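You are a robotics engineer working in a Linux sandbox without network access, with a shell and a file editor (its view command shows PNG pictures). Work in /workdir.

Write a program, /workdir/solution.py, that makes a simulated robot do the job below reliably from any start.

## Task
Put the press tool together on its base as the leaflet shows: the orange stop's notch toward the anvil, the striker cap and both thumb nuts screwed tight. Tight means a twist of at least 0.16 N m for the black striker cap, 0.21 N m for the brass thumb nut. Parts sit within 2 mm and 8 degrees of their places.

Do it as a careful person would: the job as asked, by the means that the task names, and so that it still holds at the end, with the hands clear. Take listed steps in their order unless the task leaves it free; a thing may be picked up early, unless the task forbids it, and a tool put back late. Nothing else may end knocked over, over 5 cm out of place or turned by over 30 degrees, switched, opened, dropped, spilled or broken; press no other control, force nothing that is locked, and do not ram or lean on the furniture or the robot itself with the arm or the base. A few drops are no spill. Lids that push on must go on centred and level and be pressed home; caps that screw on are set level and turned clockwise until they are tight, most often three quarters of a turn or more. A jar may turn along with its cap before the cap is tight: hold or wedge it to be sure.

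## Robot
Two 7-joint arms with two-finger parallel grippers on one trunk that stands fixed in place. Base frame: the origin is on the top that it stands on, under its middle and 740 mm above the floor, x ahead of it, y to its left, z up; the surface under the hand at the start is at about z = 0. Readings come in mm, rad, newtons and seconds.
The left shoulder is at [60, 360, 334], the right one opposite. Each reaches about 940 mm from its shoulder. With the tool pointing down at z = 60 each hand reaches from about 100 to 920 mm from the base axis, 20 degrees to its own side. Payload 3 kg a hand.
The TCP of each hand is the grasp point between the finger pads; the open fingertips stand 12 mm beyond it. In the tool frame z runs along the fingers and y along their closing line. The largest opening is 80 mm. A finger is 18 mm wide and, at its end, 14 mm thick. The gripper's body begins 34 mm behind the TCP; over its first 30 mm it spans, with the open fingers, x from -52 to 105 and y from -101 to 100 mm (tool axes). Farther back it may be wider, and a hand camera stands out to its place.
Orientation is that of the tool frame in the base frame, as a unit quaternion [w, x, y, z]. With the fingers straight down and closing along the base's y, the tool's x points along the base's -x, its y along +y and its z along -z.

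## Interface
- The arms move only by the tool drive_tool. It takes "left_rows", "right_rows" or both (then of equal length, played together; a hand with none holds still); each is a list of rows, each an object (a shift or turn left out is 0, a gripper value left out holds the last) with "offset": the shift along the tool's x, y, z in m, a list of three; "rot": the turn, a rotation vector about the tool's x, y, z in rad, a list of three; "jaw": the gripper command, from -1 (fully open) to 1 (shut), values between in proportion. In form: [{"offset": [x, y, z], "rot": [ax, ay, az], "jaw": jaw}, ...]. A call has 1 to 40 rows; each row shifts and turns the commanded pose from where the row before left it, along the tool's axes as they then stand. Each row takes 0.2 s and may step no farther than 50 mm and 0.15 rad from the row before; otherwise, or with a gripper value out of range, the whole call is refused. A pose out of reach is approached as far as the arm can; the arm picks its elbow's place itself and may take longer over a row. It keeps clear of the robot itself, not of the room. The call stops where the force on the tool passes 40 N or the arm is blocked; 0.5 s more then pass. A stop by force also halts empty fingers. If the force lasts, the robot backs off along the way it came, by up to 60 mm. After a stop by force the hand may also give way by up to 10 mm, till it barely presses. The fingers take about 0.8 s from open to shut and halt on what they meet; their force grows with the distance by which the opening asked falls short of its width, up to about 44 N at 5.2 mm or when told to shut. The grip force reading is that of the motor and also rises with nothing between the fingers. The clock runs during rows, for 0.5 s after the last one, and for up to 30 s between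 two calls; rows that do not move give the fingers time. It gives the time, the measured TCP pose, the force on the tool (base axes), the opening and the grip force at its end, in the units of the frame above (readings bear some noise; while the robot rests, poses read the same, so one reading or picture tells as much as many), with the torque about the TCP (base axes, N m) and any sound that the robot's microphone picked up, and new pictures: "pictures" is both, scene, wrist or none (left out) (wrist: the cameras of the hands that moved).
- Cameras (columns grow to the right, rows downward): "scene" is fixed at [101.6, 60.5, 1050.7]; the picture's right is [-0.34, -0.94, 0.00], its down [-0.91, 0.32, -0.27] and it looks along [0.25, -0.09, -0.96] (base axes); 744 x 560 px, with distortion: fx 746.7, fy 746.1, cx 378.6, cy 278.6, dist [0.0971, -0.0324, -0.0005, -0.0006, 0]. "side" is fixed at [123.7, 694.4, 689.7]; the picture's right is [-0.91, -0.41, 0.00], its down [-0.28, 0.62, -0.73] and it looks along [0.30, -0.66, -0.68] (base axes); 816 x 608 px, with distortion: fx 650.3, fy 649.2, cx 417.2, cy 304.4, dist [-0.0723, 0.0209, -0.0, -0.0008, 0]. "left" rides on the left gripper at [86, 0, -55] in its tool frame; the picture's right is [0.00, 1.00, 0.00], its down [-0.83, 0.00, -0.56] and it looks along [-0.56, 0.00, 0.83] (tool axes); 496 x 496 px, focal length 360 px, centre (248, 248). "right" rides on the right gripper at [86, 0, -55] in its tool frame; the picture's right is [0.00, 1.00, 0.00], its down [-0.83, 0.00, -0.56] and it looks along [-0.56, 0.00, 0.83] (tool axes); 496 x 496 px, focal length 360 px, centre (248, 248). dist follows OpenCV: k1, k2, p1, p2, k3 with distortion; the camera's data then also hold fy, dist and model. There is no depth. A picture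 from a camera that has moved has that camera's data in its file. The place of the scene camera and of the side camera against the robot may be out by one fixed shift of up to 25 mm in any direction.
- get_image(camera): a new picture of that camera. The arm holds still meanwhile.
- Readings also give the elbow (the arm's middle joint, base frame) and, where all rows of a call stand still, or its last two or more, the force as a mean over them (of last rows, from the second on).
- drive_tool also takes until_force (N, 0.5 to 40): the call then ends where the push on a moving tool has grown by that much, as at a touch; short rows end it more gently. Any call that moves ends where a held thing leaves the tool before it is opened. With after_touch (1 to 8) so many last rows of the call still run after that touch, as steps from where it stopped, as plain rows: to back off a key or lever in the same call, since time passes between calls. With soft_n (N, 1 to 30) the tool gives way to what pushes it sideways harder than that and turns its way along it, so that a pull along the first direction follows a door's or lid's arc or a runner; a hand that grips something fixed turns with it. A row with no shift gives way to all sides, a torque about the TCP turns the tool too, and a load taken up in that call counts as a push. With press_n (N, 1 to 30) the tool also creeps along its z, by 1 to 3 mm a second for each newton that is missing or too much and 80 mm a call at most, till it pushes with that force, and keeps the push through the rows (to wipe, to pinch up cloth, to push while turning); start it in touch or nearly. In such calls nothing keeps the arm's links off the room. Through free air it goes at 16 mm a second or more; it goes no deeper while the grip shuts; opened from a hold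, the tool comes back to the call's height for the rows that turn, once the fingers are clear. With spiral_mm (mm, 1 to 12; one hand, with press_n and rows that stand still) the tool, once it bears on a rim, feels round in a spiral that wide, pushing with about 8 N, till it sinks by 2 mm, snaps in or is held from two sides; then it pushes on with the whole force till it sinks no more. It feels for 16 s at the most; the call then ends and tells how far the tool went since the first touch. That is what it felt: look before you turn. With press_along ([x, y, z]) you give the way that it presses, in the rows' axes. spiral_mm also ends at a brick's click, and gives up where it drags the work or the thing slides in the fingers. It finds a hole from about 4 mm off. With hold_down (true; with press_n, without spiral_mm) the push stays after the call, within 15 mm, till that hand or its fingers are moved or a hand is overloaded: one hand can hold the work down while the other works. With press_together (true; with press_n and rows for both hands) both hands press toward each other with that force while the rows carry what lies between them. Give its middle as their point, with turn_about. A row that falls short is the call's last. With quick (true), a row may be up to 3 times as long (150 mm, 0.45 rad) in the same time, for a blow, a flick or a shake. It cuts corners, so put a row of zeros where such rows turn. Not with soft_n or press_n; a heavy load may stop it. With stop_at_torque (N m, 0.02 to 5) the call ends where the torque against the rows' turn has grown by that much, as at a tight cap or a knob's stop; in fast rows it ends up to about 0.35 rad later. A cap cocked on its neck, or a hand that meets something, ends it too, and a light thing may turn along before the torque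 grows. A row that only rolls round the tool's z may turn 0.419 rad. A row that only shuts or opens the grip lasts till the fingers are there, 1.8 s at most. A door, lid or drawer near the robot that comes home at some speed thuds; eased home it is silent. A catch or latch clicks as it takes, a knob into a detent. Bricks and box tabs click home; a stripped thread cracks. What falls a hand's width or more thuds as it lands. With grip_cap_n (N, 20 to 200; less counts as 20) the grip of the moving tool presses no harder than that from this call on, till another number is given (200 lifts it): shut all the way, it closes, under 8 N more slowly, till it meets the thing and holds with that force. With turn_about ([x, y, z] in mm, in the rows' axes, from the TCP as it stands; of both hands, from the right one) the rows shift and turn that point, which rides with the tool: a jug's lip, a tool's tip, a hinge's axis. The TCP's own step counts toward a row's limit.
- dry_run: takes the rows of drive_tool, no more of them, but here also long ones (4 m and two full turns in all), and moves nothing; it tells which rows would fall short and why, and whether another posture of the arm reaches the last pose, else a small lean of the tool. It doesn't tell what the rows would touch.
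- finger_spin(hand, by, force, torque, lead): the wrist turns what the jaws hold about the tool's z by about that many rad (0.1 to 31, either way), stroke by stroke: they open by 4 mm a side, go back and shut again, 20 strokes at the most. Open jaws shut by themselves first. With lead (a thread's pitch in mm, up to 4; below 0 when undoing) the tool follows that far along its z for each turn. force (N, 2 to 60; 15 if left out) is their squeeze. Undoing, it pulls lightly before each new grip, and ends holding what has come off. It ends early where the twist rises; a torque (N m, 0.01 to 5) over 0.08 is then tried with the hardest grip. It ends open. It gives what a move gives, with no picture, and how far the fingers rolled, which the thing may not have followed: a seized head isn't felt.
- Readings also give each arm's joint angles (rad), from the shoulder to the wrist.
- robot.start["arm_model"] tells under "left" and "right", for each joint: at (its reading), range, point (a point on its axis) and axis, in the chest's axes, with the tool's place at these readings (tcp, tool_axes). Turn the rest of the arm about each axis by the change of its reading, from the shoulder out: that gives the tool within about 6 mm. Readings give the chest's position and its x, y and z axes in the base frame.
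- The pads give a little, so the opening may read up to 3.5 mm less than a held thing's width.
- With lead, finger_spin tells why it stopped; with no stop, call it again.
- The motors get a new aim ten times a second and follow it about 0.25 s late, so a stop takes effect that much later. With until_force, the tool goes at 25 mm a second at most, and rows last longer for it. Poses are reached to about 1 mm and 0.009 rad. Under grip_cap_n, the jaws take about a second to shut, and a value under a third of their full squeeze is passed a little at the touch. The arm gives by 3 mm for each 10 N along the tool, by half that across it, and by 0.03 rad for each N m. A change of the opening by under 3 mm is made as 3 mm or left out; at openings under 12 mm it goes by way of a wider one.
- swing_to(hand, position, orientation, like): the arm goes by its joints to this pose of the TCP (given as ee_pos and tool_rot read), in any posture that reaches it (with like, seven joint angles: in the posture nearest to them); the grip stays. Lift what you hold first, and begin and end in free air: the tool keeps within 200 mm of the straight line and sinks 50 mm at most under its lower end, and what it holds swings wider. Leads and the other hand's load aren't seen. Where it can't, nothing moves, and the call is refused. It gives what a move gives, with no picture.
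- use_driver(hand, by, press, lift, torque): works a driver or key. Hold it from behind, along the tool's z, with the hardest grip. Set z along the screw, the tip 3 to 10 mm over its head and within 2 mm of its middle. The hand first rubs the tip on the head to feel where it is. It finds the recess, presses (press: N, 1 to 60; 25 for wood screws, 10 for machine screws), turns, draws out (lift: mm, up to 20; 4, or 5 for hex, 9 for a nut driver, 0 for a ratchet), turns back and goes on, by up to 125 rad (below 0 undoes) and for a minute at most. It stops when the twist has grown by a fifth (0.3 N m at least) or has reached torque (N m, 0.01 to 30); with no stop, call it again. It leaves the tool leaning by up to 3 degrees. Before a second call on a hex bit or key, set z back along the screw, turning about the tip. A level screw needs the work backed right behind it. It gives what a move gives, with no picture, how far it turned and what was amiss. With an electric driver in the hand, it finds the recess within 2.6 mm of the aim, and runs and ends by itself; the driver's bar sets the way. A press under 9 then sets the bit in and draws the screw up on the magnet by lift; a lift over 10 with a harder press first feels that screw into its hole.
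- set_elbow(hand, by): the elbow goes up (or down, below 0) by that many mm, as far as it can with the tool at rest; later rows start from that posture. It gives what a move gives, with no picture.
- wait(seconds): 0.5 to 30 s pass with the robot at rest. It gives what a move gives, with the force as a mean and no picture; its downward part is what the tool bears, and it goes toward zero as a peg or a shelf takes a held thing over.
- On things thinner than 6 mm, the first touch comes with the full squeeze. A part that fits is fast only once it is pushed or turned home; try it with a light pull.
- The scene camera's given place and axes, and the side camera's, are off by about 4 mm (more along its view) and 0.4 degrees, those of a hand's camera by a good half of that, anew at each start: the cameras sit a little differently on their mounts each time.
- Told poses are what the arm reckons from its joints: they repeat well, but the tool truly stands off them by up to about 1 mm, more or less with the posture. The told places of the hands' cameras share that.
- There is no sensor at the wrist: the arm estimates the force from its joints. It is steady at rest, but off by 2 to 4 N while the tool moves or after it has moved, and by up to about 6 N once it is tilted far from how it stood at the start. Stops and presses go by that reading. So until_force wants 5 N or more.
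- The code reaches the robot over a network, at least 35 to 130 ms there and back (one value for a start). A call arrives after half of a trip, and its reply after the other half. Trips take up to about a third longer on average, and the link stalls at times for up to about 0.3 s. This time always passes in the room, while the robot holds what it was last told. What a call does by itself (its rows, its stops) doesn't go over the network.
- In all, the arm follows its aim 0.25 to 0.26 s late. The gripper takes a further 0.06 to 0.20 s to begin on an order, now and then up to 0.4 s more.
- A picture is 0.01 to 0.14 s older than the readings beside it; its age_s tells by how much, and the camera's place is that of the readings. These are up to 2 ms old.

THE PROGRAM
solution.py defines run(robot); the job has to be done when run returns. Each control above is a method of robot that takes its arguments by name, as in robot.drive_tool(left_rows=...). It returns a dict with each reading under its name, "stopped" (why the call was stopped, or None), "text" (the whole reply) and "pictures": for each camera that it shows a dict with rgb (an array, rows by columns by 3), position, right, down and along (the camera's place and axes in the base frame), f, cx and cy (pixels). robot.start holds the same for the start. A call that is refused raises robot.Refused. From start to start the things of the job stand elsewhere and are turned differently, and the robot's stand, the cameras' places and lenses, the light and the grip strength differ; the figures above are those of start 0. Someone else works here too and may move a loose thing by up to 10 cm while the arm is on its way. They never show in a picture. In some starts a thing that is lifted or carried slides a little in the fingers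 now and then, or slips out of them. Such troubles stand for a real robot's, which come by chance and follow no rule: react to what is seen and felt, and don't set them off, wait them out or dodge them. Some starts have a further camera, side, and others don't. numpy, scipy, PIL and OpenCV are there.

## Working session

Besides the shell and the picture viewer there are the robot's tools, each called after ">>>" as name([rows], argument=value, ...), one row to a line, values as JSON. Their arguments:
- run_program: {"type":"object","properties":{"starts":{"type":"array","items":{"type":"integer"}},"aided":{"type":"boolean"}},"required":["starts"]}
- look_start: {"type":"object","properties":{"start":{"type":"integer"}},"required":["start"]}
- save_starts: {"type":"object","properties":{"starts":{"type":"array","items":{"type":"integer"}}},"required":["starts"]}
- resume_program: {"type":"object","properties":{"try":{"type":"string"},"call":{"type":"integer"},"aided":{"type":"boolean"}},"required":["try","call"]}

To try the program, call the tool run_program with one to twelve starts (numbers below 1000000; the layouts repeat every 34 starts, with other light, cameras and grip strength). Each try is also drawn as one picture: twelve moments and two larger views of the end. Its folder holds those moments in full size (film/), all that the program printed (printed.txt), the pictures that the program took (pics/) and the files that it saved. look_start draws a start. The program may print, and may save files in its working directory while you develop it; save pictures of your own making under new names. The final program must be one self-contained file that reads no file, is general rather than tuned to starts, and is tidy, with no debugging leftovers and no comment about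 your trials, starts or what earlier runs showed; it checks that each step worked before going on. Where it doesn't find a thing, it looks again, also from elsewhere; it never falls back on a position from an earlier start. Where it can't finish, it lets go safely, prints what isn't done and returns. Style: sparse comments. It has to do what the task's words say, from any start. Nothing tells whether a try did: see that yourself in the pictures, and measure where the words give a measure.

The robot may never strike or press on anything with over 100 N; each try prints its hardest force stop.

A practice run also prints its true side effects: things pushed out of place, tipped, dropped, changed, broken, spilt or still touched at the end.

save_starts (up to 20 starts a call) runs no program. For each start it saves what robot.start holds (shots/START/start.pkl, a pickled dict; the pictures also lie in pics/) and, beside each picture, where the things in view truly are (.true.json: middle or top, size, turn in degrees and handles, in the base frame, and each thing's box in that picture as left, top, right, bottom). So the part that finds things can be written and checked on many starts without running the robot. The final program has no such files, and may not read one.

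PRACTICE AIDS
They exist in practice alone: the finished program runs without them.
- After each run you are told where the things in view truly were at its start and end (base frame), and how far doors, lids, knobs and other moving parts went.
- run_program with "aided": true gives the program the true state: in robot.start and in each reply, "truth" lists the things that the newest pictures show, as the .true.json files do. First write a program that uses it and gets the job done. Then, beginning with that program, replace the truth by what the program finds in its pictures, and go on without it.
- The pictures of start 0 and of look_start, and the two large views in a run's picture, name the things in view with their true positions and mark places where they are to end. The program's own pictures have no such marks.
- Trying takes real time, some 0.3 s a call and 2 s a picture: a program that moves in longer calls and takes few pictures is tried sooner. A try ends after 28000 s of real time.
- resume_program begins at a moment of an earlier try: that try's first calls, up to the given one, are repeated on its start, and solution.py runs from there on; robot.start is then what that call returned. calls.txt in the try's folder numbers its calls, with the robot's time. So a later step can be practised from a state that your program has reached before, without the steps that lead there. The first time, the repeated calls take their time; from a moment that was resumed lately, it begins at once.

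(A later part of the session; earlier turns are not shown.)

```bash
cd /workdir && sed -n 228,268p src/70_job.py && cat src/60_carry.py
```

```text
            pick = cost + 2.5 < limit and plan_pick(self.rig, hand, part, grip, limit - cost - 1)
            later = pick and onward(hand, Load(part.kind, grip.tool.inverse(), grip))
            if later and cost + pick.cost + later.cost < limit:
                best, limit = (pick, grip, later), 0 if first else cost + pick.cost + later.cost
        return best

    def direct_pick(self, part, seat):
        onward = functools.partial(plan_place, self.rig, base=self.base, seat=seat, skip=[part])
        return self.best_pick(part, grips_for(part), onward)

    def righting_pick(self, part):
        """A pick after which a fallen part can be put back on its spot in a better lie."""
        def onward(hand, load):
            leg = plan_rest(self.rig, hand, load, part.middle[:2], [part])
            return leg and Thing(part.kind, leg.part).lie < part.lie and leg

        return part.lie and self.best_pick(part, grips_for(part), onward, first=True)

    def rest_leg(self, hand, load, skip=()):
        """A leg to a free spot from which the part can go on to its seat, or at least be stood up."""
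        seat = next(seat for seat in self.seats if seat.kind == load.kind and not seat.part)
        spare = None
        for spot in itertools.islice(free_spots(self.room, load.shape.radius, self.base.pose.pos, skip), 8):
            leg = plan_rest(self.rig, hand, load, spot, skip)
            if leg:
                spare, things, part = spare or leg, self.room.things, Thing(load.kind, leg.part)
                self.forget(*skip)
                onward = self.direct_pick(part, seat) or self.righting_pick(part)
                self.room.things = things
                if onward:
                    return leg
        return spare

    def pick(self, part, leg, grip, later):
        """Takes a part up, unless a look shows that the plan no longer fits."""
        hand, planned = leg.hand, part.pose
        self.setbacks[hand, grip] += 1
        hand.set_jaws(leg.gap)
        self.rig.go(hand, leg.q, [later.q])
        picture = hand.picture()
        there = self.find_part(picture, part)


# ---------------------------------------------------------------- grips and seats

def over_table(tool, balls):
    return (tool(balls[:, :3])[:, 2] - balls[:, 3]).min()


class Grip:
    """A way to hold a part that rests in a given lie, the fingertips reaching down to `floor`.

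    `tool` is the tool's pose in the part's frame; `lift` is how far over the table it has to let the part go.
    """

    def __init__(self, width, floor, lean=0.0, yaw=0.0, along=0.0, cost=0.0, askew=0.0, lie=0, rest=Pose()):
        height = floor + 12 * np.cos(lean) + 9 * abs(np.sin(lean))
        back = 4.0 * (lean > 0.8 and not lie)
        tool = Pose(rot=rot_x(askew)) @ flat_pose(along, 0, height, yaw) @ Pose((back, 0, 0), TOOL_DOWN @ rot_y(lean))
        self.tool, self.lift = rest.inverse() @ tool, 25 * abs(askew) + (1 - floor) * (floor < 0)
        self.fits = over_table(tool, HAND_BODY) + self.lift > 2.5
        self.width, self.askew, self.lie = width, askew, lie
        self.cost = cost + (1.0 + 1.5 * abs(lean) if lean else 0) + 6 * abs(askew)


ALL_LEANS = (0.0, 0.35, -0.3, 0.6, -0.45, 0.85, -0.56, 0.95, -0.7, 1.1)


def leaning(width, floor, **how):
    """A grip at each lean that keeps the hand off the table."""
    return [grip for grip in (Grip(width, floor, lean, **how) for lean in ALL_LEANS) if grip.fits]


def righting(kind, lie, width, floor, along):
    """Grips for a fallen part: steep ones by which the hand can tip it up, then others that only move it."""
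    rest = resting(kind, LIES[kind][lie])
    grips = [Grip(width, floor, lean, yaw, along, 0.0 if steep else 6.0, lie=lie, rest=rest)
             for lean, yaw in itertools.product(ALL_LEANS, (0, np.pi)) for steep in [lean < -0.4 if yaw else lean > 0.8]
             if steep or abs(lean) < 0.4]
    if shows_yaw(SHAPES[kind], rest):
        ends = np.percentile(rest(SHAPES[kind].corners)[:, 0], (0, 100))
        grips += [Grip(np.ptp(ends), min(floor, 5), lean, yaw, ends.mean(), 12.0, lie=lie, rest=rest)
                  for lean in ALL_LEANS[:5] for yaw in (np.pi / 2, -np.pi / 2)]
    return [grip for grip in grips if grip.fits]


GRIPS = {
    "anvil": leaning(30, 12),
    "dowel": leaning(8, 18),
    "stop": [grip for yaw in (np.pi / 2, -np.pi / 2) for aside in (0, 5, -5)
             for grip in leaning(72, 2, yaw=yaw, cost=abs(aside), rest=flat_pose(0, aside))]
    + [grip for yaw in (0, np.pi) for along in (24, -24) for grip in leaning(22, 2, yaw=yaw, along=along, cost=1.0)],
    "collar": leaning(26, 14),
    "stripper": [grip for along in (-2, 25, -25, 46, -46) for grip in leaning(36, 1, along=along, cost=abs(along) / 20)]
    + [grip for along in (64, -64) for floor, cost in ((-5, 3.3), (1, 6.0))
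       for grip in leaning(36, floor, along=along, cost=cost)],
    "spring": leaning(26, 20),
    "plate": [grip for along in (0, 25, -25, 46, -46) for grip in leaning(46, 2, along=along, cost=abs(along) / 15)]
    + [grip for k in range(6) for grip in leaning(27.6, 15, yaw=k * np.pi / 6, cost=4.0)[:6]],
    "punch": leaning(20, 57),
    "cap": leaning(38, 5),
    "nut": leaning(32, 6),
}
# A plate that lies aslant leaves no room under its low side for a finger square to it.
ASKEW_GRIPS = [Grip(48, 1, lean, 0, along, abs(along) / 15, askew) for lean in ALL_LEANS[:3]
               for along in (0, 20, -20, 35, -35) for askew in (0.15, -0.15, 0.3, -0.3)]
RIGHTING_GRIPS = {row[:2]: righting(*row) for row in (
    ("anvil", 1, 30, 5.5, 12), ("anvil", 2, 30, 5.5, 5), ("dowel", 1, 8, 0.3, 11.5), ("stop", 1, 72, 5.5, 11),
    ("stop", 2, 72, 5.5, 11), ("collar", 1, 25, 5.2, 9), ("spring", 1, 25, 5.2, 11), ("punch", 1, 20, 3, 31),
    ("punch", 2, 12, 42, 9), ("cap", 1, 38, 9, -1), ("cap", 2, 38, 12, 3), ("nut", 1, 31, 5.5, 9), ("nut", 2, 32, 2, 5))}


def grips_for(part):
    return RIGHTING_GRIPS[part.kind, part.lie] if part.lie else GRIPS[part.kind]


def equivalents(kind, pose):
    """The poses in which a part looks the same as in this one and a grip meets it the same way up."""
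    if abs(pose.rot[2, 2]) < 0.7:
        end_for_end = Pose(SHAPES[kind].height * UP, rot_y(np.pi) if kind == "stop" else rot_x(np.pi))
        return [pose, pose @ end_for_end] if kind in ("dowel", "collar", "spring", "stop") else [pose]
    count = 24 if SHAPES[kind].round else 1 if kind == "stop" else 2
    return [pose @ flat_pose(0, 0, 0, 2 * np.pi * k / count) for k in range(count)]


class Load(Thing):
    """A part in the fingers; its pose is in the tool's frame."""

    def __init__(self, kind, pose, grip):
        super().__init__(kind, pose)
        self.grip, self.width = grip, grip.width

    @property
    def ideal(self):
        return Load(self.kind, self.grip.tool.inverse(), self.grip)

    def as_planned(self):
        """The load as its grip would have it, unless it lies well off that."""
        return self.ideal if np.all(np.less(self.ideal.pose.apart(self.pose), (2.5, 0.05))) else self


class Seat:
    """Where a part belongs, in the base's frame.

    Its foot first meets the work at height `entry`; the fingers may let go `drops` above the seat.
    """

    def __init__(self, kind, x, y, z, entry, drops=(0,), torque=None):
        self.kind, self.pose, self.depth = kind, flat_pose(x, y, z), entry - z
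        self.drops, self.torque = drops, torque
        self.part, self.tight = None, False

    @property
    def done(self):
        return bool(self.part) and (self.tight or not self.torque)

    @property
    def rest(self):
        """How far over the seat the part stays when it is let go."""
        return self.drops[0] if self.torque else 0.0


def leaflet_seats():
    sides = (-1, 1)
    return [
        Seat("anvil", 0, 0, 14, BASE_TOP, (0, 2)),
        *(Seat("dowel", s * DOWEL_X, DOWEL_Y, 14, BASE_TOP) for s in sides),
        Seat("stop", 0, DOWEL_Y - 2, BASE_TOP, 48, (0, 2)),
        *(Seat("collar", s * POST_X, 0, BASE_TOP, POST_TOP, (41, 47)) for s in sides),
        Seat("stripper", 0, 0, 50, POST_TOP, (0, 10, 22, 34)),
        *(Seat("spring", s * POST_X, 0, 58, POST_TOP, (2, 8, 16)) for s in sides),
        Seat("plate", 0, 0, 90, POST_TOP),
        Seat("punch", 0, 0, 51.5, 110, (0, 4, 8, 12)),
        Seat("cap", 0, 0, 105, 119, (4,), 0.16),
        *(Seat("nut", s * POST_X, 0, 104, POST_TOP, (8.8,), 0.21) for s in sides),
    ]


HOVER = 18.0


def ways_in(tool, rise=5.0):
    """Extra costs and poses by which to come down to a tool pose, straight down for at least `rise`."""
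    yield 0.0, [tool.moved(max(rise, 25) * UP - 35 * tool.rot[:, 2]), tool.moved(max(rise, 25) * UP), tool]
    yield 1.0, [tool.moved(max(rise, 28) * UP), tool]
    if rise <= 5:
        yield 2.0, [tool.moved(5 * UP - 45 * tool.rot[:, 2]), tool.moved(5 * UP), tool]


def plan_pick(rig, hand, part, grip, limit=np.inf):
    rise = 25.0 if part.kind == "dowel" and not part.lie else 5.0
    if rig.room.of("base")[0].distance(np.r_[part.pose.pos[:2], BASE_TOP / 2]) < -10:
        rise = POST_TOP + 10 - part.pose.pos[2]
    spares = [(22, 0.0), (9, 1.0)] + [(4, 4.0)] * bool(part.lie)
    options = [Leg(extra + cost, poses, min(grip.width + spare, OPEN), pose)
               for spare, extra in spares for pose in equivalents(part.kind, part.pose)
               for cost, poses in ways_in(pose @ grip.tool, rise)]
    return best_leg(rig.planner(hand, skip=[part]), hand, options, limit)


def plan_place(rig, hand, load, base, seat, skip=()):
    """The leg that brings a load down to its seat; a plate first stops aside, where it doesn't hide the base.

    There is none for a threaded part taken up from a fall: it has to be stood up and gripped squarely first.
    """
    if seat.torque and load.grip.lie:
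        return None
    planner, gap, options = rig.planner(hand, skip), min(load.grip.width + 8, OPEN), []
    for drop, pose in itertools.product(seat.drops, equivalents(seat.kind, base.pose @ seat.pose)):
        tool, cost = pose @ load.pose.inverse(), 0.1 * (drop - seat.drops[0])
        poses = [tool.moved((seat.depth + HOVER) * UP), tool.moved(drop * UP)]
        sides = (1, -1) if seat.kind in PLATES else ()
        for aside in (poses[0].moved(105 * s * pose.rot[:, 1]) for s in sides):
            if planner.hand_gap(aside.pos[None], aside.rot[None], hand_balls(gap, load)) > 8:
                options.append(Leg(cost, [aside] + poses, gap, pose))
        options.append(Leg(cost + 2.0 * bool(sides), poses, gap, pose))
    return best_leg(planner, hand, options)


def releases(kind, lay):
    """The lies no worse than the one in which a part lay, best first, and by what tip and rise it may miss each.

    A stubby part rocks upright by itself. The cap needs the most of that, as it has no rest on its side.
    """
    for lie in range(lay + 1):
        leeways = [(0.0, 0)]
        if lie or lay and kind not in PINS:
            leeways += [(0.1, 0), (0.2, 0), (0.3, 0)] + [(0.5, 14), (0.5, 20), (0.5, 28)] * (kind == "cap" and not lie)
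        yield from ((LIES[kind][lie], sign * tip, rise) for tip, rise in leeways for sign in (1, -1))


def plan_rest(rig, hand, load, spot, skip=()):
    """The leg that sets a load down on a spot of the table."""
    grip, gap = load.grip, min(load.grip.width + 14, OPEN)
    held = Pose(load.pose.pos, load.pose.rot @ rot_x(grip.askew / 2))
    for lie, tip, rise in releases(load.kind, grip.lie):
        tool = resting(load.kind, lie @ from_rotvec(tip * held.rot[1])).moved((grip.lift + rise) * UP) @ held.inverse()
        if over_table(tool, HAND_BODY) > 2.4 and over_table(tool, finger_balls(gap)) > 0:
            options = [Leg(cost, poses, gap, place @ resting(load.kind, lie))
                       for place in (flat_pose(*spot, 0, k * np.pi / 6) for k in range(12))
                       for cost, poses in ways_in(place @ tool)]
            return best_leg(rig.planner(hand, skip), hand, options)


def free_spots(room, radius, near, skip=()):
    """Spots of bare table with room for a part and the fingers, roomy ones near a place first."""
    spots = np.array([(x, y, 5.0) for x in range(200, 500, 25) for y in np.arange(room.right_wall + 130, 480, 25)])
    things = [t for t in room.things if t not in skip] + both_mounts(80.0)
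    space = np.min([t.distance(spots) for t in things], axis=0) - radius
    merit = np.where(space > 22, np.minimum(space, 90) - 0.15 * np.linalg.norm(spots - near, axis=1), -np.inf)
    while merit.max() > -np.inf:
        spot = spots[merit.argmax()]
        merit[np.linalg.norm(spots - spot, axis=1) < 70] = -np.inf
        yield spot[:2]


def plan_turn(rig, part):
    """The leg that brings a hand down round a screwed part and turns it by one stroke, and that stroke."""
    upright, *leant = GRIPS[part.kind][:3]
    best, limit = None, np.inf
    for extra, grips, angle in ((0, [upright], 2.4), (1.5, [upright], 1.2), (4, leant, 1.2), (6, [upright] + leant, 0.6)):
        options = []
        for grip, pose in itertools.product(grips, equivalents(part.kind, part.pose)):
            tool, turned = pose @ grip.tool, pose @ flat_pose(0, 0, 0, -angle) @ grip.tool
            options += [Leg(extra + cost, [tool.moved(height * UP), tool, turned], grip.width + 8)
                        for cost, height in ((0.0, 45), (1.0, 22))]
        for hand in rig.hands if extra + 1 < limit else ():
            leg = best_leg(rig.planner(hand, [part]), hand, options, limit)
            if leg:
                best, limit = (leg, angle), leg.cost
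    if not best:
        raise Trouble(f"no hand can turn the {part.kind}")
    return best
```

```bash
cd /workdir && cat dev/log.py dev/ev.py; python3 dev/ev.py 038_start343 260 361 | cut -c1-220 | head -120
```

```text
# ---- development logging
import pickle as _pk, time as _tm, os as _os, sys as _sys, traceback as _tb
_LOG = open('log.txt', 'w', buffering=1)
np.set_printoptions(precision=1, suppress=True, linewidth=200)
def log(*a): print(*a, file=_LOG)
_KIND={'press tool base':'base','brass anvil':'anvil','steel dowel':'dowel','orange back stop':'stop','black stop collar':'collar','blue die spring':'spring','silver stripper plate':'stripper','red top plate':'plate','steel punch':'punch','black striker cap':'cap','brass thumb nut':'nut','wooden pin block':'block','wooden plate rest':'rack','press tool leaflet':'leaflet'}
class Spy:
    truth = None
    def __init__(s, robot):
        s._r = robot; s.start = robot.start; s.Refused = robot.Refused; s.n = 0; s.last = robot.start; s.job = None
        _os.makedirs('rec', exist_ok=True)
    def __getattr__(s, name):
        f = getattr(s._r, name)
        def g(**kw):
            s.n += 1
            try: r = f(**kw)
            except s.Refused as e:
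                log(f'  #{s.n} REFUSED', name, e, np.array(kw.get('position', 0)), np.round(kw.get('like', 0), 2).tolist()); raise
            if name == 'get_image':
                Spy.truth = r.get('truth')
                c = kw['camera']
                p = dict(r['pictures'][c]); p['rgb'] = cv2.imencode('.png', p['rgb'])[1]
                state = s.job and {'things': [(t.kind, t.pose.pos, t.pose.rot) for t in s.job.room.things], 'loads': {h.name: (h.load.kind, h.load.pose.pos, h.load.pose.rot) for h in s.job.rig.hands if h.load}}
                _pk.dump((c, p, dict({k: v for k, v in s.last.items() if k not in ('pictures', 'text', 'truth', 'arm_model')}, state=state), r.get('truth')), open(f'rec/{s.n:04d}_{c}.pkl', 'wb'))
                log(f'  #{s.n} pic {c}')
            else:
                s.last = r
                h = kw.get('hand') or ('left' if 'left_rows' in kw else 'right')
                o = {k: (round(v, 2) if isinstance(v, float) else v) for k, v in kw.items() if k not in ('hand', 'left_rows', 'right_rows', 'position', 'orientation', 'like', 'press_along')}
                extra = (r['stopped'] or '').split('): ')[-1][:60]
                heard = [l for l in r.get('text', '').split('\n') if 'sound' in l or 'micro' in l or 'hear' in l]
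                log(f"  #{s.n} t{r['time']} {name[:5]} {h[0]}", np.array(r[h + '_ee_pos']), 'F', np.array(r[h + '_ft_force']), 'Tz', r[h + '_torque'][2], 'gap', r[h + '_finger_gap'], r[h + '_grip_force'], o or '', extra or '', heard or '')
            return r
        return g
def _vs_truth(kind, middle):
    T = [t for t in Spy.truth or [] if _KIND.get(t['name']) == kind]
    if not T: return ''
    t = min(T, key=lambda t: np.linalg.norm(middle - t['centre']))
    return f"err {middle - t['centre']} true tilt {t.get('tilt')}"
def _show(x):
    if isinstance(x, Sighting): return f'<{x.kind} {x.middle} tilt {np.degrees(x.pose.tilt):.0f} s{x.score:.2f} sh{x.fit.share:.2f} n{x.fit.count} t{x.tinted:.2f} c{x.crowded:.2f} {_vs_truth(x.kind, x.middle)}>'
    if isinstance(x, Thing): return f'<{x.kind} {x.pose.pos}' + (f' lie {x.lie}' if x.kind in LIES and x.lie else '') + '>'
    if isinstance(x, Seat): return f'seat:{x.kind}'
    if isinstance(x, Hand): return x.name
    if isinstance(x, Leg): return f'leg({x.hand.name} {x.cost:.1f} gap {x.gap})'
    if isinstance(x, Grip): return f'grip({x.width} {x.cost:.1f} askew {x.askew} lie {x.lie})'
    if isinstance(x, (list, tuple)): return '[' + ' '.join(filter(None, map(_show, x))) + ']'
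    if isinstance(x, (Picture, Pose)): return ''
    return f'{x:.2f}' if isinstance(x, float) else str(x)
_DEPTH = [0]
_SEEN = []
def _wrap(cls, name, before=True, seen=False):
    f = getattr(cls, name)
    def g(self, *a, **k):
        if before: log('>', name, *map(_show, a))
        t = _tm.process_time(); del _SEEN[:]
        r = f(self, *a, **k)
        if not before: log('<', name, '->', _show(r), *(map(_show, sorted(_SEEN, key=lambda s: -s.score)[:2]) if seen else ()), '%.1fs' % (_tm.process_time() - t))
        return r
    setattr(cls, name, g)
for _n in ('recover', 'pick', 'put_down', 'set_aside', 'deliver', 'tighten', 'find_near', 'find_lost', 'relocate_base', 'finish', 'search'): _wrap(Job, _n)
for _n in ('find_base', 'find_part', 'find_load', 'height_over_seat'): _wrap(Job, _n, False, True)
_insp = Job.inspect
def _insp2(self, part):
    t = _tm.process_time(); del _SEEN[:]; _insp(self, part); s = [x for x in _SEEN if x.pose is part.pose]
    log('< inspect', _show(part), _show(s[-1:]), 'kept' if part in self.room.things else 'DROPPED', '%.1fs' % (_tm.process_time() - t))
Job.inspect = _insp2
_hs = held_sighting
def held_sighting(load, picture):
    r = _hs(load, picture); T = [t for t in Spy.truth or [] if _KIND.get(t['name']) == load.kind]
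    if T:
        t = min(T, key=lambda t: np.linalg.norm(picture.tool.pos - t['centre'])); c = picture.tool.inverse()(t['centre'])
        log('< HELD', load.kind, 'true-grasp', c - load.grip.tool.inverse()(load.shape.height / 2 * UP), 'tilt', t.get('tilt'), 'seen-true', picture.tool.inverse()(r.middle) - c, 'tilt %.0f sh %.2f' % (np.degrees(r.pose.tilt), r.fit.share))
    del _SEEN[:]
    return r
for _n in ('direct_pick', 'insert', 'twist_borne', 'measure'): _wrap(Job, _n, False)
_si = Sighting.__init__
def _si2(self, *a, **k): _si(self, *a, **k); _SEEN.append(self)
Sighting.__init__ = _si2
_inv = inventory
def inventory(room, pictures, wanted):
    old = list(room.things); w = dict(wanted); t = _tm.process_time(); _inv(room, pictures, wanted); del _SEEN[:]
    log('< inventory', w if len(w) < 8 else '', 'missing', dict(+wanted), room.right_wall, room.back_wall, '%.1fs' % (_tm.process_time() - t))
    for t in room.things:
        if t not in old: log('    ', _show(t))
_clutter = clutter
def clutter(room, pictures):
    r = _clutter(room, pictures); log('< clutter', [(t.pose.pos[:2].round().tolist(), t.shape.solids[0].half[:2].round().tolist()) for t in r]); return r
_gone = Job.gone
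def _gone2(self, pictures):
    r = _gone(self, pictures)
    if r: log('< GONE', _show(r))
    return r
Job.gone = _gone2
_ji = Job.__init__
def _ji2(self, rig): _ji(self, rig); rig.robot.job = self
Job.__init__ = _ji2
_print = print
def print(*a, **k):
    if not k: _print('!!', *a, file=_LOG)
    if isinstance(_sys.exception(), ValueError): _print('!! VALUEERROR', _tb.format_exc(), file=_LOG)
    if k or 'trying' not in str(a[0]): _print(*a, **k)
_run = run
def run(robot):
    try: _run(Spy(robot))
    except Exception:
        log('!! CRASH', _tb.format_exc()); raise
    log('cpu', _tm.process_time())
_route = Planner.route
def _route2(self, start, goal, balls, rng):
    t = _tm.process_time(); r = _route(self, start, goal, balls, rng)
    if r is None:
        q = np.array([start, goal]); pl, ro = self.arm.frames(q)
        log('< NO ROUTE', start.round(2).tolist(), goal.round(2).tolist(), pl[:, 6].round().tolist(), 'arm', self.arm_gap(q), 'hand', self.hand_gap(pl[:, 6], ro[:, 6], balls), '%.1fs' % (_tm.process_time() - t))
    return r
Planner.route = _route2
import sys,re
L=open(f'/workdir/runs/{sys.argv[1]}/log.txt').read().split('\n'); last='0'; out=[]
lo,hi=(int(sys.argv[2]),int(sys.argv[3])) if len(sys.argv)>3 else (0,1e9); pat=sys.argv[4] if len(sys.argv)>4 else 'DROP|!!|inspect|pick|put_down|NO ROUTE|REFUSED|left the tool|relocate'
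for l in L:
    m=re.match(r'  #(\d+) ',l)
    if m: last=m[1]
    if lo<=int(last)<=hi and re.search(pat,l): out.append(f'{last} '+re.sub(r' (sh|n|t|c)[0-9.]+(?= )','',re.sub(r'\[<.*>\] | askew 0.0','',re.sub(r' +',' ',l)))[:170])
print('\n'.join(out))
262 DROP cap [ 349.9 -340. 96.7]
262 !! dropped on purpose; trying again
279 < inspect <cap [ 449.3 -200.2 16. ] tilt 180 s0.61 err [-2.7 3.8 -2. ] true tilt 111> kept 6.8s
279 < direct_pick -> None 15.2s
289 < inspect <cap [ 449.3 -200.4 16. ] tilt 180 s0.53 err [-2.7 3.6 -2. ] true tilt 111> kept 7.2s
289 !! no hand can take the cap; trying again
290 < direct_pick -> None 12.5s
298 !! no hand can take the cap; trying again
354 < inspect <cap [268. 618.1 17.1] tilt 128 s0.36 err [-184. 822.1 -0.9] true tilt 111> [] DROPPED 6.6s
360 < inspect <cap [293.7 653.6 17.1] tilt 128 s0.29 err [-158.3 857.6 -0.9] true tilt 111> [] DROPPED 4.7s
360 !! Giving up: the cap was not found
361 !! Not done: cap, nut, nut
```

```bash
cd /workdir && cat dev/m.py; cat src/10_shapes.py | sed -n 95,205p; python3 dev/ev.py 038_start343 262 300 '.' | cut -c1-200 | grep -v swing | head -70
```

```text
import sys; sys.path.insert(0,'/workdir/dev')
import pickle,cv2,numpy as np,glob
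run,cols,scale=sys.argv[1],int(sys.argv[2]),float(sys.argv[3]); ims=[]
for n in sys.argv[4:]:
    f=glob.glob(f'/workdir/runs/{run}/rec/{int(n):04d}_*')[0]
    im=cv2.imdecode(pickle.load(open(f,'rb'))[1]['rgb'],1)[:,:,::-1].copy()
    im=cv2.resize(im,None,fx=scale*496/im.shape[1],fy=scale*496/im.shape[0],interpolation=cv2.INTER_CUBIC if scale>1 else cv2.INTER_AREA); cv2.putText(im,n,(5,16),0,.5,(0,0,255),1); ims.append(im)
while len(ims)%cols: ims.append(ims[0]*0)
cv2.imwrite('/workdir/view/a.png',np.vstack([np.hstack(ims[i:i+cols]) for i in range(0,len(ims),cols)]))

class Shape:
    """Solids, and marks on them such as the rims of holes. The origin is the middle of the foot."""

    def __init__(self, solids, marks=(), step=2.0, cut=None):
        self.solids, self.marks, self.step, self.cut = solids, marks, step, cut
        self.height = max((s.z1 for s in solids), default=0)
        self.radius = max((np.hypot(*s.centre[:2]) + np.hypot(*(s.half[:2] - s.corner)) + s.corner
                           for s in solids), default=0)
        self.round = all(s.round and not s.centre[:2].any() for s in solids)

    def distance(self, points):
        return np.min([s.distance(points) for s in self.solids], axis=0)

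    def corners(self):
        return np.concatenate([s.outline(8.0)[0] + z * UP for s in self.solids for z in (s.z0, s.z1)])

    def hides(self, points, eye, grow):
        hidden = np.zeros(len(points), bool)
        for s in self.solids:
            hidden |= s.hides(points, eye, grow)
        return hidden

    def edges(self, eye):
        """Points and tangents of the edges that the eye sees."""
        parts = [s.silhouette(eye, self.step) for s in self.solids] + list(self.marks)
        points, tangents = (np.concatenate(column) for column in zip(*parts))
        shown = ~self.hides(points, eye, -0.9)
        if self.cut:
            shown &= self.cut.distance(points) > 0
        return points[shown], tangents[shown]


POST_X, POST_TOP, BASE_TOP = 60.0, 122.0, 24.0
DOWEL_X, DOWEL_Y = 24.0, 36.0
BLOCK_HOLES, RACK_TOP = (-46.0, -6.0, 34.0), 14.0

SHAPES = {
    "base": Shape(
        [Solid(85, 52, 6.3, 0, BASE_TOP, bevel=1.2)]
        + [drum(r, z0, z1, s * POST_X) for s in (1, -1) for r, z0, z1 in ((8, BASE_TOP, 101), (4.9, 101, POST_TOP - 0.5))],
        [stroke((-25, -36, BASE_TOP), (25, -36, BASE_TOP), (0, -48, BASE_TOP), (-25, -36, BASE_TOP)),
         rim(Solid(84.6, 51.6, 6, 0, BASE_TOP - 0.4), 4.0), circle(16.5, BASE_TOP)]
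        + [circle(5.4, BASE_TOP, s * DOWEL_X, DOWEL_Y) for s in (1, -1)], step=3.0, cut=Solid(90, 60, 0, -1, 10)),
    "anvil": Shape([drum(14.9, 0, 22, bevel=0.8)], [circle(9.5, 22)]),
    "dowel": Shape([drum(3.95, 0, 34, bevel=1.0)], [circle(3.6, 34)], step=1.2),
    "stop": Shape([Solid(35.9, 10.8, 0.5, 0, 12, bevel=0.2)],
                  [stroke((-11.5, -10.3, z), (0, -1.5, z), (11.5, -10.3, z)) for z in (0, 12)]
                  + [circle(5.1, z, s * DOWEL_X, 2) for s in (1, -1) for z in (0, 12)],
                  cut=Solid(12, 0.7, 0, -1, 13, y=-11.1)),
    "collar": Shape([drum(12.9, 0, 26, bevel=0.8)], [circle(9.1, z) for z in (0, 26)]),
    "stripper": Shape([Solid(78, 18, 7, 0, 8)], [circle(7.6, 8)] + [circle(9.5, 8, s * POST_X) for s in (1, -1)], step=3.0),
    "spring": Shape([drum(12.8, 0.6, 32, bevel=0.1)], [circle(8.6, z) for z in (0.6, 32)]),
    "plate": Shape([Solid(80, 22.9, 7.6, 0, 14), drum(13.8, 14, 20, bevel=1.2)],
                   [circle(11.3, 20)] + [circle(9.4, 14, s * POST_X) for s in (1, -1)], step=3.0),
    "punch": Shape([drum(5.9, 0, 52.5), drum(9.9, 52.5, 67)], [circle(9.6, 67)], step=1.5),
    "cap": Shape([drum(18.9, 0, 20, bevel=1.3), drum(9, 20, 32, bevel=1.0)], [circle(14.3, 0)]),
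    "nut": Shape([drum(15.9, 5, 16), drum(9, 0, 5)], [circle(5.5, z) for z in (0, 16)]),
    "block": Shape([Solid(70, 23, 3.3, 0, 20)], [circle(6, 20, x) for x in BLOCK_HOLES], step=3.0),
    "rack": Shape([Solid(6, 105, 0.5, 0, 14, x=s * 30) for s in (1, -1)]
                  + [Solid(24, 6, 0.5, 0, 8, y=s * 90) for s in (1, -1)], step=4.0),
    "leaflet": Shape([Solid(210, 148.5, 0.5, -4, 0, y=148.5)], step=8.0),
}
LEAFLET_LEAN = np.radians(62)

# The ways in which a part may lie: upright first, then as it may be left after slipping from the fingers.
ON_SIDE, ON_HEAD = rot_y(np.pi / 2), rot_y(np.pi)
FALLS = {"dowel": [ON_SIDE], "collar": [ON_SIDE], "spring": [ON_SIDE], "punch": [rot_y(np.pi / 2 - 0.076), ON_HEAD],
         "anvil": [ON_SIDE, ON_HEAD], "nut": [ON_SIDE, ON_HEAD], "cap": [rot_y(2.24), ON_HEAD],
         "stop": [ON_SIDE @ rot_z(np.pi / 2), ON_SIDE @ rot_z(-np.pi / 2)]}
LIES = {kind: [np.eye(3)] + FALLS.get(kind, []) for kind in SHAPES}


def resting(kind, rot):
    """The pose in which a part, turned so, touches the table with its middle over the origin."""
    shape = SHAPES[kind]
    return Pose(np.r_[-shape.height / 2 * rot[:2, 2], -(shape.corners @ rot[2]).min()], rot)


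class Thing:
    """A shape somewhere in the room; `doubt` is the margin that the arms keep to it."""

    def __init__(self, kind, pose, doubt=2.0, shape=None):
        self.kind, self.pose, self.doubt = kind, pose, doubt
        self.shape = shape or SHAPES[kind]

    @property
    def middle(self):
        return self.pose(self.shape.height / 2 * UP)

    @property
    def foot(self):
        """The point under its middle that is as low as it reaches."""
        return np.r_[self.middle[:2], self.pose(self.shape.corners)[:, 2].min()]

    @property
    def lie(self):
        return int(np.argmax([rot[2] @ self.pose.rot[2] for rot in LIES[self.kind]]))

    @property
    def slant(self):
        """How far it is tilted out of its lie."""
        return np.arccos(min(LIES[self.kind][self.lie][2] @ self.pose.rot[2], 1))

    def distance(self, points):
        return self.shape.distance(self.pose.inverse()(points)) - self.doubt

    def hides(self, points, eye, grow=1.0):
        inverse = self.pose.inverse()
        return self.shape.hides(inverse(points), inverse(eye), grow)
262  #262 drive l [ 349.9 -340. 96.7] F [-0.8 0.2 -0.2] Tz 0.02 gap 0.0 34.6 
262 DROP cap [ 349.9 -340. 96.7]
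262 !! dropped on purpose; trying again
262 > recover seat:cap
263  #263 wait r [ 528.3 -359.8 625.5] F [-1.3 2.3 -0.5] Tz -0.01 gap 34.3 0.1 {'seconds': 1.0} 
264  #264 drive l [ 349.9 -340. 96.7] F [-0.8 0.2 -0.2] Tz 0.0 gap 0.0 34.8 
265  #265 drive l [ 349.8 -340.3 141.3] F [ 0.3 -1.3 -1.4] Tz -0.12 gap 0.0 35.1 {'until_force': 20} 
266  #266 drive l [ 349.7 -340.3 141.2] F [ 0.3 -1.2 -1.4] Tz -0.09 gap 79.9 0.1 
266 > find_lost cap [ 349.1 -340.5 96.3]
270  #270 pic right
270 > search []
270 < inventory {'cap': 1} missing {} -545.0 750.0 0.2s
270  <cap [ 441.6 -195.7 16. ] tilt 0 s0.61 err [-10.4 8.3 -2. ] true tilt 111>
273  #273 pic left
276  #276 pic right
279  #279 pic left
279 < inspect <cap [ 449.3 -200.2 16. ] tilt 180 s0.61 err [-2.7 3.8 -2. ] true tilt 111> kept 6.8s
279 < direct_pick -> None 15.2s
279 > set_aside <cap [ 449.3 -200.2 16. ] tilt 180 s0.61 err [-2.7 3.8 -2. ] true tilt 111>
279 > find_near [ 449.3 -200.2 32. ]
281  #281 pic left
281 > search []
281 < inventory {'cap': 1} missing {} -545.0 750.0 0.2s
281  <cap [ 446.9 -204.3 16. ] tilt 0 s0.53 err [-5.1 -0.3 -2. ] true tilt 111>
283  #283 pic left
286  #286 pic right
289  #289 pic left
289 < inspect <cap [ 449.3 -200.4 16. ] tilt 180 s0.53 err [-2.7 3.6 -2. ] true tilt 111> kept 7.2s
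289 !! no hand can take the cap; trying again
289 > recover seat:cap
290  #290 wait r [ 528.5 -360.2 625.5] F [-0.5 1.8 0. ] Tz 0.07 gap 34.3 0.0 {'seconds': 1.0} 
290 < direct_pick -> None 12.5s
290 > set_aside <cap [ 449.3 -200.4 16. ] tilt 180 s0.53 err [-2.7 3.6 -2. ] true tilt 111>
290 > find_near [ 449.3 -200.4 32. ]
292  #292 pic left
292 > search []
292 < inventory {'cap': 1} missing {'cap': 1} -545.0 750.0 0.1s
295  #295 pic right
295 > search []
295 < inventory {'cap': 1} missing {'cap': 1} -545.0 750.0 0.2s
298  #298 pic left
298 > search []
298 < inventory {'cap': 1} missing {'cap': 1} -545.0 750.0 0.2s
298 !! no hand can take the cap; trying again
298 > recover seat:cap
299  #299 wait r [ 528. -359.9 625.4] F [0.2 2.1 1.9] Tz 0.05 gap 34.3 0.0 {'seconds': 1.0} 
299 > find_lost cap [ 349.1 -340.5 96.3]
```

```bash
cd /workdir && python3 dev/ev.py 038_start344 440 725 | cut -c1-220 | head -70; grep -h "inspect <cap" runs/038_*/log.txt | sed 's/sh0.*err/err/' | cut -c1-170
```

```text
444 DROP nut [265.7 74. 190.4] 2.061738196312828
445 !! dropped on purpose; trying again
455 !! the nut is not on its seat; trying again
475 < inspect <nut [90.3 50.8 15.7] tilt 90 s0.56 err [-0.7 0.8 0.7] true tilt 90> kept 6.7s
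475 < direct_pick -> None 0.9s
475 < direct_pick -> None 1.0s
475 < direct_pick -> None 1.1s
475 < righting_pick -> [leg(right 1.7 gap 53) grip(31 2.3 lie 1) leg(right 0.6 gap 45)] 0.1s
475 > pick <nut [581.7 277.4 15.7] tilt 90 s0.50 err [0.7 0.4 0.7] true tilt 90> leg(left 0.7 gap 53) grip(31 6.0 lie 1) leg(left 0.6 gap 45)
487 > put_down left
487 < direct_pick -> None 1.4s
487 < righting_pick -> [leg(right 3.9 gap 53) grip(31 1.7 lie 1) leg(right 1.5 gap 45)] 0.1s
501 < inspect <nut [ 279.4 -178.1 15.7] lie 1> kept 4.3s
501 < direct_pick -> None 0.8s
501 < direct_pick -> None 1.1s
501 < direct_pick -> [leg(left 0.4 gap 54) grip(32 0.0 lie 0) leg(left 1.3 gap 40)] 0.5s
501 > pick <nut [ 279.4 -178.1 15.7] lie 1> leg(right 3.9 gap 53) grip(31 1.7 lie 1) leg(right 1.5 gap 45)
512 > put_down right
512 < direct_pick -> [leg(left 0.6 gap 54) grip(32 0.0 lie 0) leg(left 1.3 gap 40)] 0.6s
527 < inspect <nut [ 274.7 -183.6 0. ]> kept 4.2s
527 < direct_pick -> None 0.8s
527 < direct_pick -> [leg(left 0.5 gap 54) grip(32 0.0 lie 0) leg(left 1.2 gap 40)] 0.5s
527 > pick <nut [ 274.7 -183.6 0. ]> leg(left 0.5 gap 54) grip(32 0.0 lie 0) leg(left 1.2 gap 40)
637 < direct_pick -> None 0.8s
641  #641 REFUSED swing_to it found no way there; nothing moved [ 51.1 116.5 192.8] [0.06, 0.24, 1.52, 2.45, -0.37, 0.71, -3.38]
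643  #643 REFUSED swing_to it found no way there; nothing moved [ 51.1 116.5 192.8] [0.06, 0.24, 1.52, 2.45, -0.37, 0.71, -3.38]
645  #645 REFUSED swing_to it found no way there; nothing moved [ 51.1 116.5 192.8] [0.06, 0.24, 1.52, 2.45, -0.37, 0.71, -3.38]
646  #646 REFUSED swing_to it found no way there; nothing moved [ 76.3 94.2 168.6] [0.22, 0.16, 1.32, 2.48, -0.33, 0.74, -3.13]
647  #647 REFUSED swing_to it found no way there; nothing moved [ 51.1 116.5 192.8] [0.06, 0.24, 1.52, 2.45, -0.37, 0.71, -3.38]
648  #648 REFUSED swing_to it found no way there; nothing moved [ 76.3 94.2 168.6] [0.22, 0.16, 1.32, 2.48, -0.33, 0.74, -3.13]
649  #649 REFUSED swing_to it found no way there; nothing moved [ 89.7 84.2 162.9] [0.3, 0.12, 1.22, 2.49, -0.31, 0.75, -3.0]
651  #651 REFUSED swing_to it found no way there; nothing moved [ 89.7 84.2 162.9] [0.3, 0.12, 1.22, 2.49, -0.31, 0.75, -3.0]
652  #652 REFUSED swing_to it found no way there; nothing moved [ 51.1 116.5 192.8] [0.06, 0.24, 1.52, 2.45, -0.37, 0.71, -3.38]
653  #653 REFUSED swing_to it found no way there; nothing moved [ 73.4 96.6 169.8] [0.22, 0.16, 1.32, 2.47, -0.33, 0.74, -3.16]
654  #654 REFUSED swing_to it found no way there; nothing moved [ 85.3 87.7 164. ] [0.3, 0.13, 1.22, 2.48, -0.31, 0.75, -3.06]
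655  #655 REFUSED swing_to it found no way there; nothing moved [ 91.3 83.6 162.5] [0.34, 0.11, 1.17, 2.49, -0.29, 0.75, -3.0]
656  #656 REFUSED swing_to it found no way there; nothing moved [ 51.1 116.5 192.8] [0.06, 0.24, 1.52, 2.45, -0.37, 0.71, -3.38]
657  #657 REFUSED swing_to it found no way there; nothing moved [ 73.4 96.6 169.8] [0.22, 0.16, 1.32, 2.47, -0.33, 0.74, -3.16]
658  #658 REFUSED swing_to it found no way there; nothing moved [ 85.3 87.7 164. ] [0.3, 0.13, 1.22, 2.48, -0.31, 0.75, -3.06]
659  #659 REFUSED swing_to it found no way there; nothing moved [ 91.3 83.6 162.5] [0.34, 0.11, 1.17, 2.49, -0.29, 0.75, -3.0]
669 < inspect <nut [90.2 50.5 15.7] tilt 90 s0.47 err [-0.8 0.5 0.7] true tilt 90> kept 5.0s
669 !! no hand can take the nut; trying again
670 < direct_pick -> None 0.9s
678 !! no hand can take the nut; trying again
724 !! Giving up: the nut was not found
725 !! Not done: nut
< inspect <cap [ 469.4 -647.6   16. ] tilt 0 s0.93 err [ 0.4 -0.6  0. ] true tilt 0>] kept 5.1s
< inspect <cap [ 265.5 -612.8   17.1] tilt 128 s0.40 err [ 0.5 -1.8  1.1] true tilt 128>] kept 9.5s
< inspect <cap [ 193.1 -580.2   27. ] lie 1> [<cap [ 199.2 -591.2   17.1] tilt 128 s0.63 err [ 0.2 -1.2  1.1] true tilt 128>] kept 5.9s
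< inspect <cap [ 208.2 -591.7    0. ]> [<cap [ 208.2 -591.7   16. ] tilt 0 s0.95 err [ 0.2 -0.7  0. ] true tilt 0>] kept 6.2s
< inspect <cap [ 175.9 -542.9   17.1] tilt 128 s0.81 err [-0.1  0.1  1.1] true tilt 128>] kept 6.6s
< inspect <cap [ 204.4 -594.3    0. ]> [<cap [ 204.4 -594.3   16. ] tilt 0 s0.96 err [ 0.4 -1.3  0. ] true tilt 0>] kept 5.5s
< inspect <cap [ 449.3 -200.2   16. ] tilt 180 s0.61 err [-2.7  3.8 -2. ] true tilt 111>] kept 6.8s
< inspect <cap [ 449.3 -200.4   16. ] tilt 180 s0.53 err [-2.7  3.6 -2. ] true tilt 111>] kept 7.2s
< inspect <cap [268.  618.1  17.1] tilt 128 s0.36 err [-184.   822.1   -0.9] true tilt 111> [] DROPPED 6.6s
< inspect <cap [293.7 653.6  17.1] tilt 128 s0.29 err [-158.3  857.6   -0.9] true tilt 111> [] DROPPED 4.7s
< inspect <cap [351.  191.1  16. ] tilt 0 s0.90 err [0.  1.1 0. ] true tilt 0>] kept 6.0s
< inspect <cap [ 274.6 -185.4   16. ] tilt 0 s0.93 err [-0.4 -0.4  0. ] true tilt 0>] kept 5.7s
< inspect <cap [193.7 134.9  16. ] tilt 0 s0.42 err [-121.3   70.9 -105. ] true tilt 116> [] DROPPED 1.7s
< inspect <cap [313.9  61.3 121.1] tilt 128 s0.50 err [-1.1 -2.7  0.1] true tilt 116>] kept 3.6s
< inspect <cap [ 278.6 -145.2   27. ] lie 1> [<cap [ 280.6 -132.9   17.1] tilt 128 s0.65 err [ 0.6 -0.9  1.1] true tilt 128>] kept 5.3s
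< inspect <cap [ 244.2 -151.4   27. ] lie 1> [<cap [ 250.5 -162.3   17.1] tilt 128 s0.56 err [-0.5 -1.3  1.1] true tilt 128>] kept 4.2s
< inspect <cap [ 259.1 -158.1    0. ]> [<cap [ 259.1 -158.1   16. ] tilt 0 s0.70 err [ 0.1 -0.1  0. ] true tilt 0>] kept 4.3s
< inspect <cap [293.5  23.3  17.1] tilt 128 s0.51 err [0.5 0.3 1.1] true tilt 128>] kept 5.9s
< inspect <cap [298.4 -40.6   0. ]> [<cap [298.4 -40.6  16. ] tilt 0 s0.79 err [-0.6  0.4  0. ] true tilt 0>] kept 7.2s
< inspect <cap [ 223.5 -118.7   16. ] tilt 180 s0.74 err [-0.5  1.3  0. ] true tilt 180>] kept 6.1s
< inspect <cap [229.8 -67.2  27. ] lie 1> [<cap [224.4 -78.6  17.1] tilt 128 s0.50 err [1.4 0.4 1.1] true tilt 128>] kept 7.8s
< inspect <cap [ 261.5 -103.4   27. ] lie 1> [<cap [ 273.3 -107.8   17.1] tilt 128 s0.50 err [0.3 0.2 1.1] true tilt 128>] kept 5.1s
< inspect <cap [228.5 -74.2   0. ]> [<cap [228.5 -74.2  16. ] tilt 0 s0.53 err [-0.5  1.8  0. ] true tilt 0>] kept 4.4s
```

```bash
cd /workdir && python3 dev/m.py 038_start343 3 1.0 270 273 276 279 283 286
```

```text
(no output)
```

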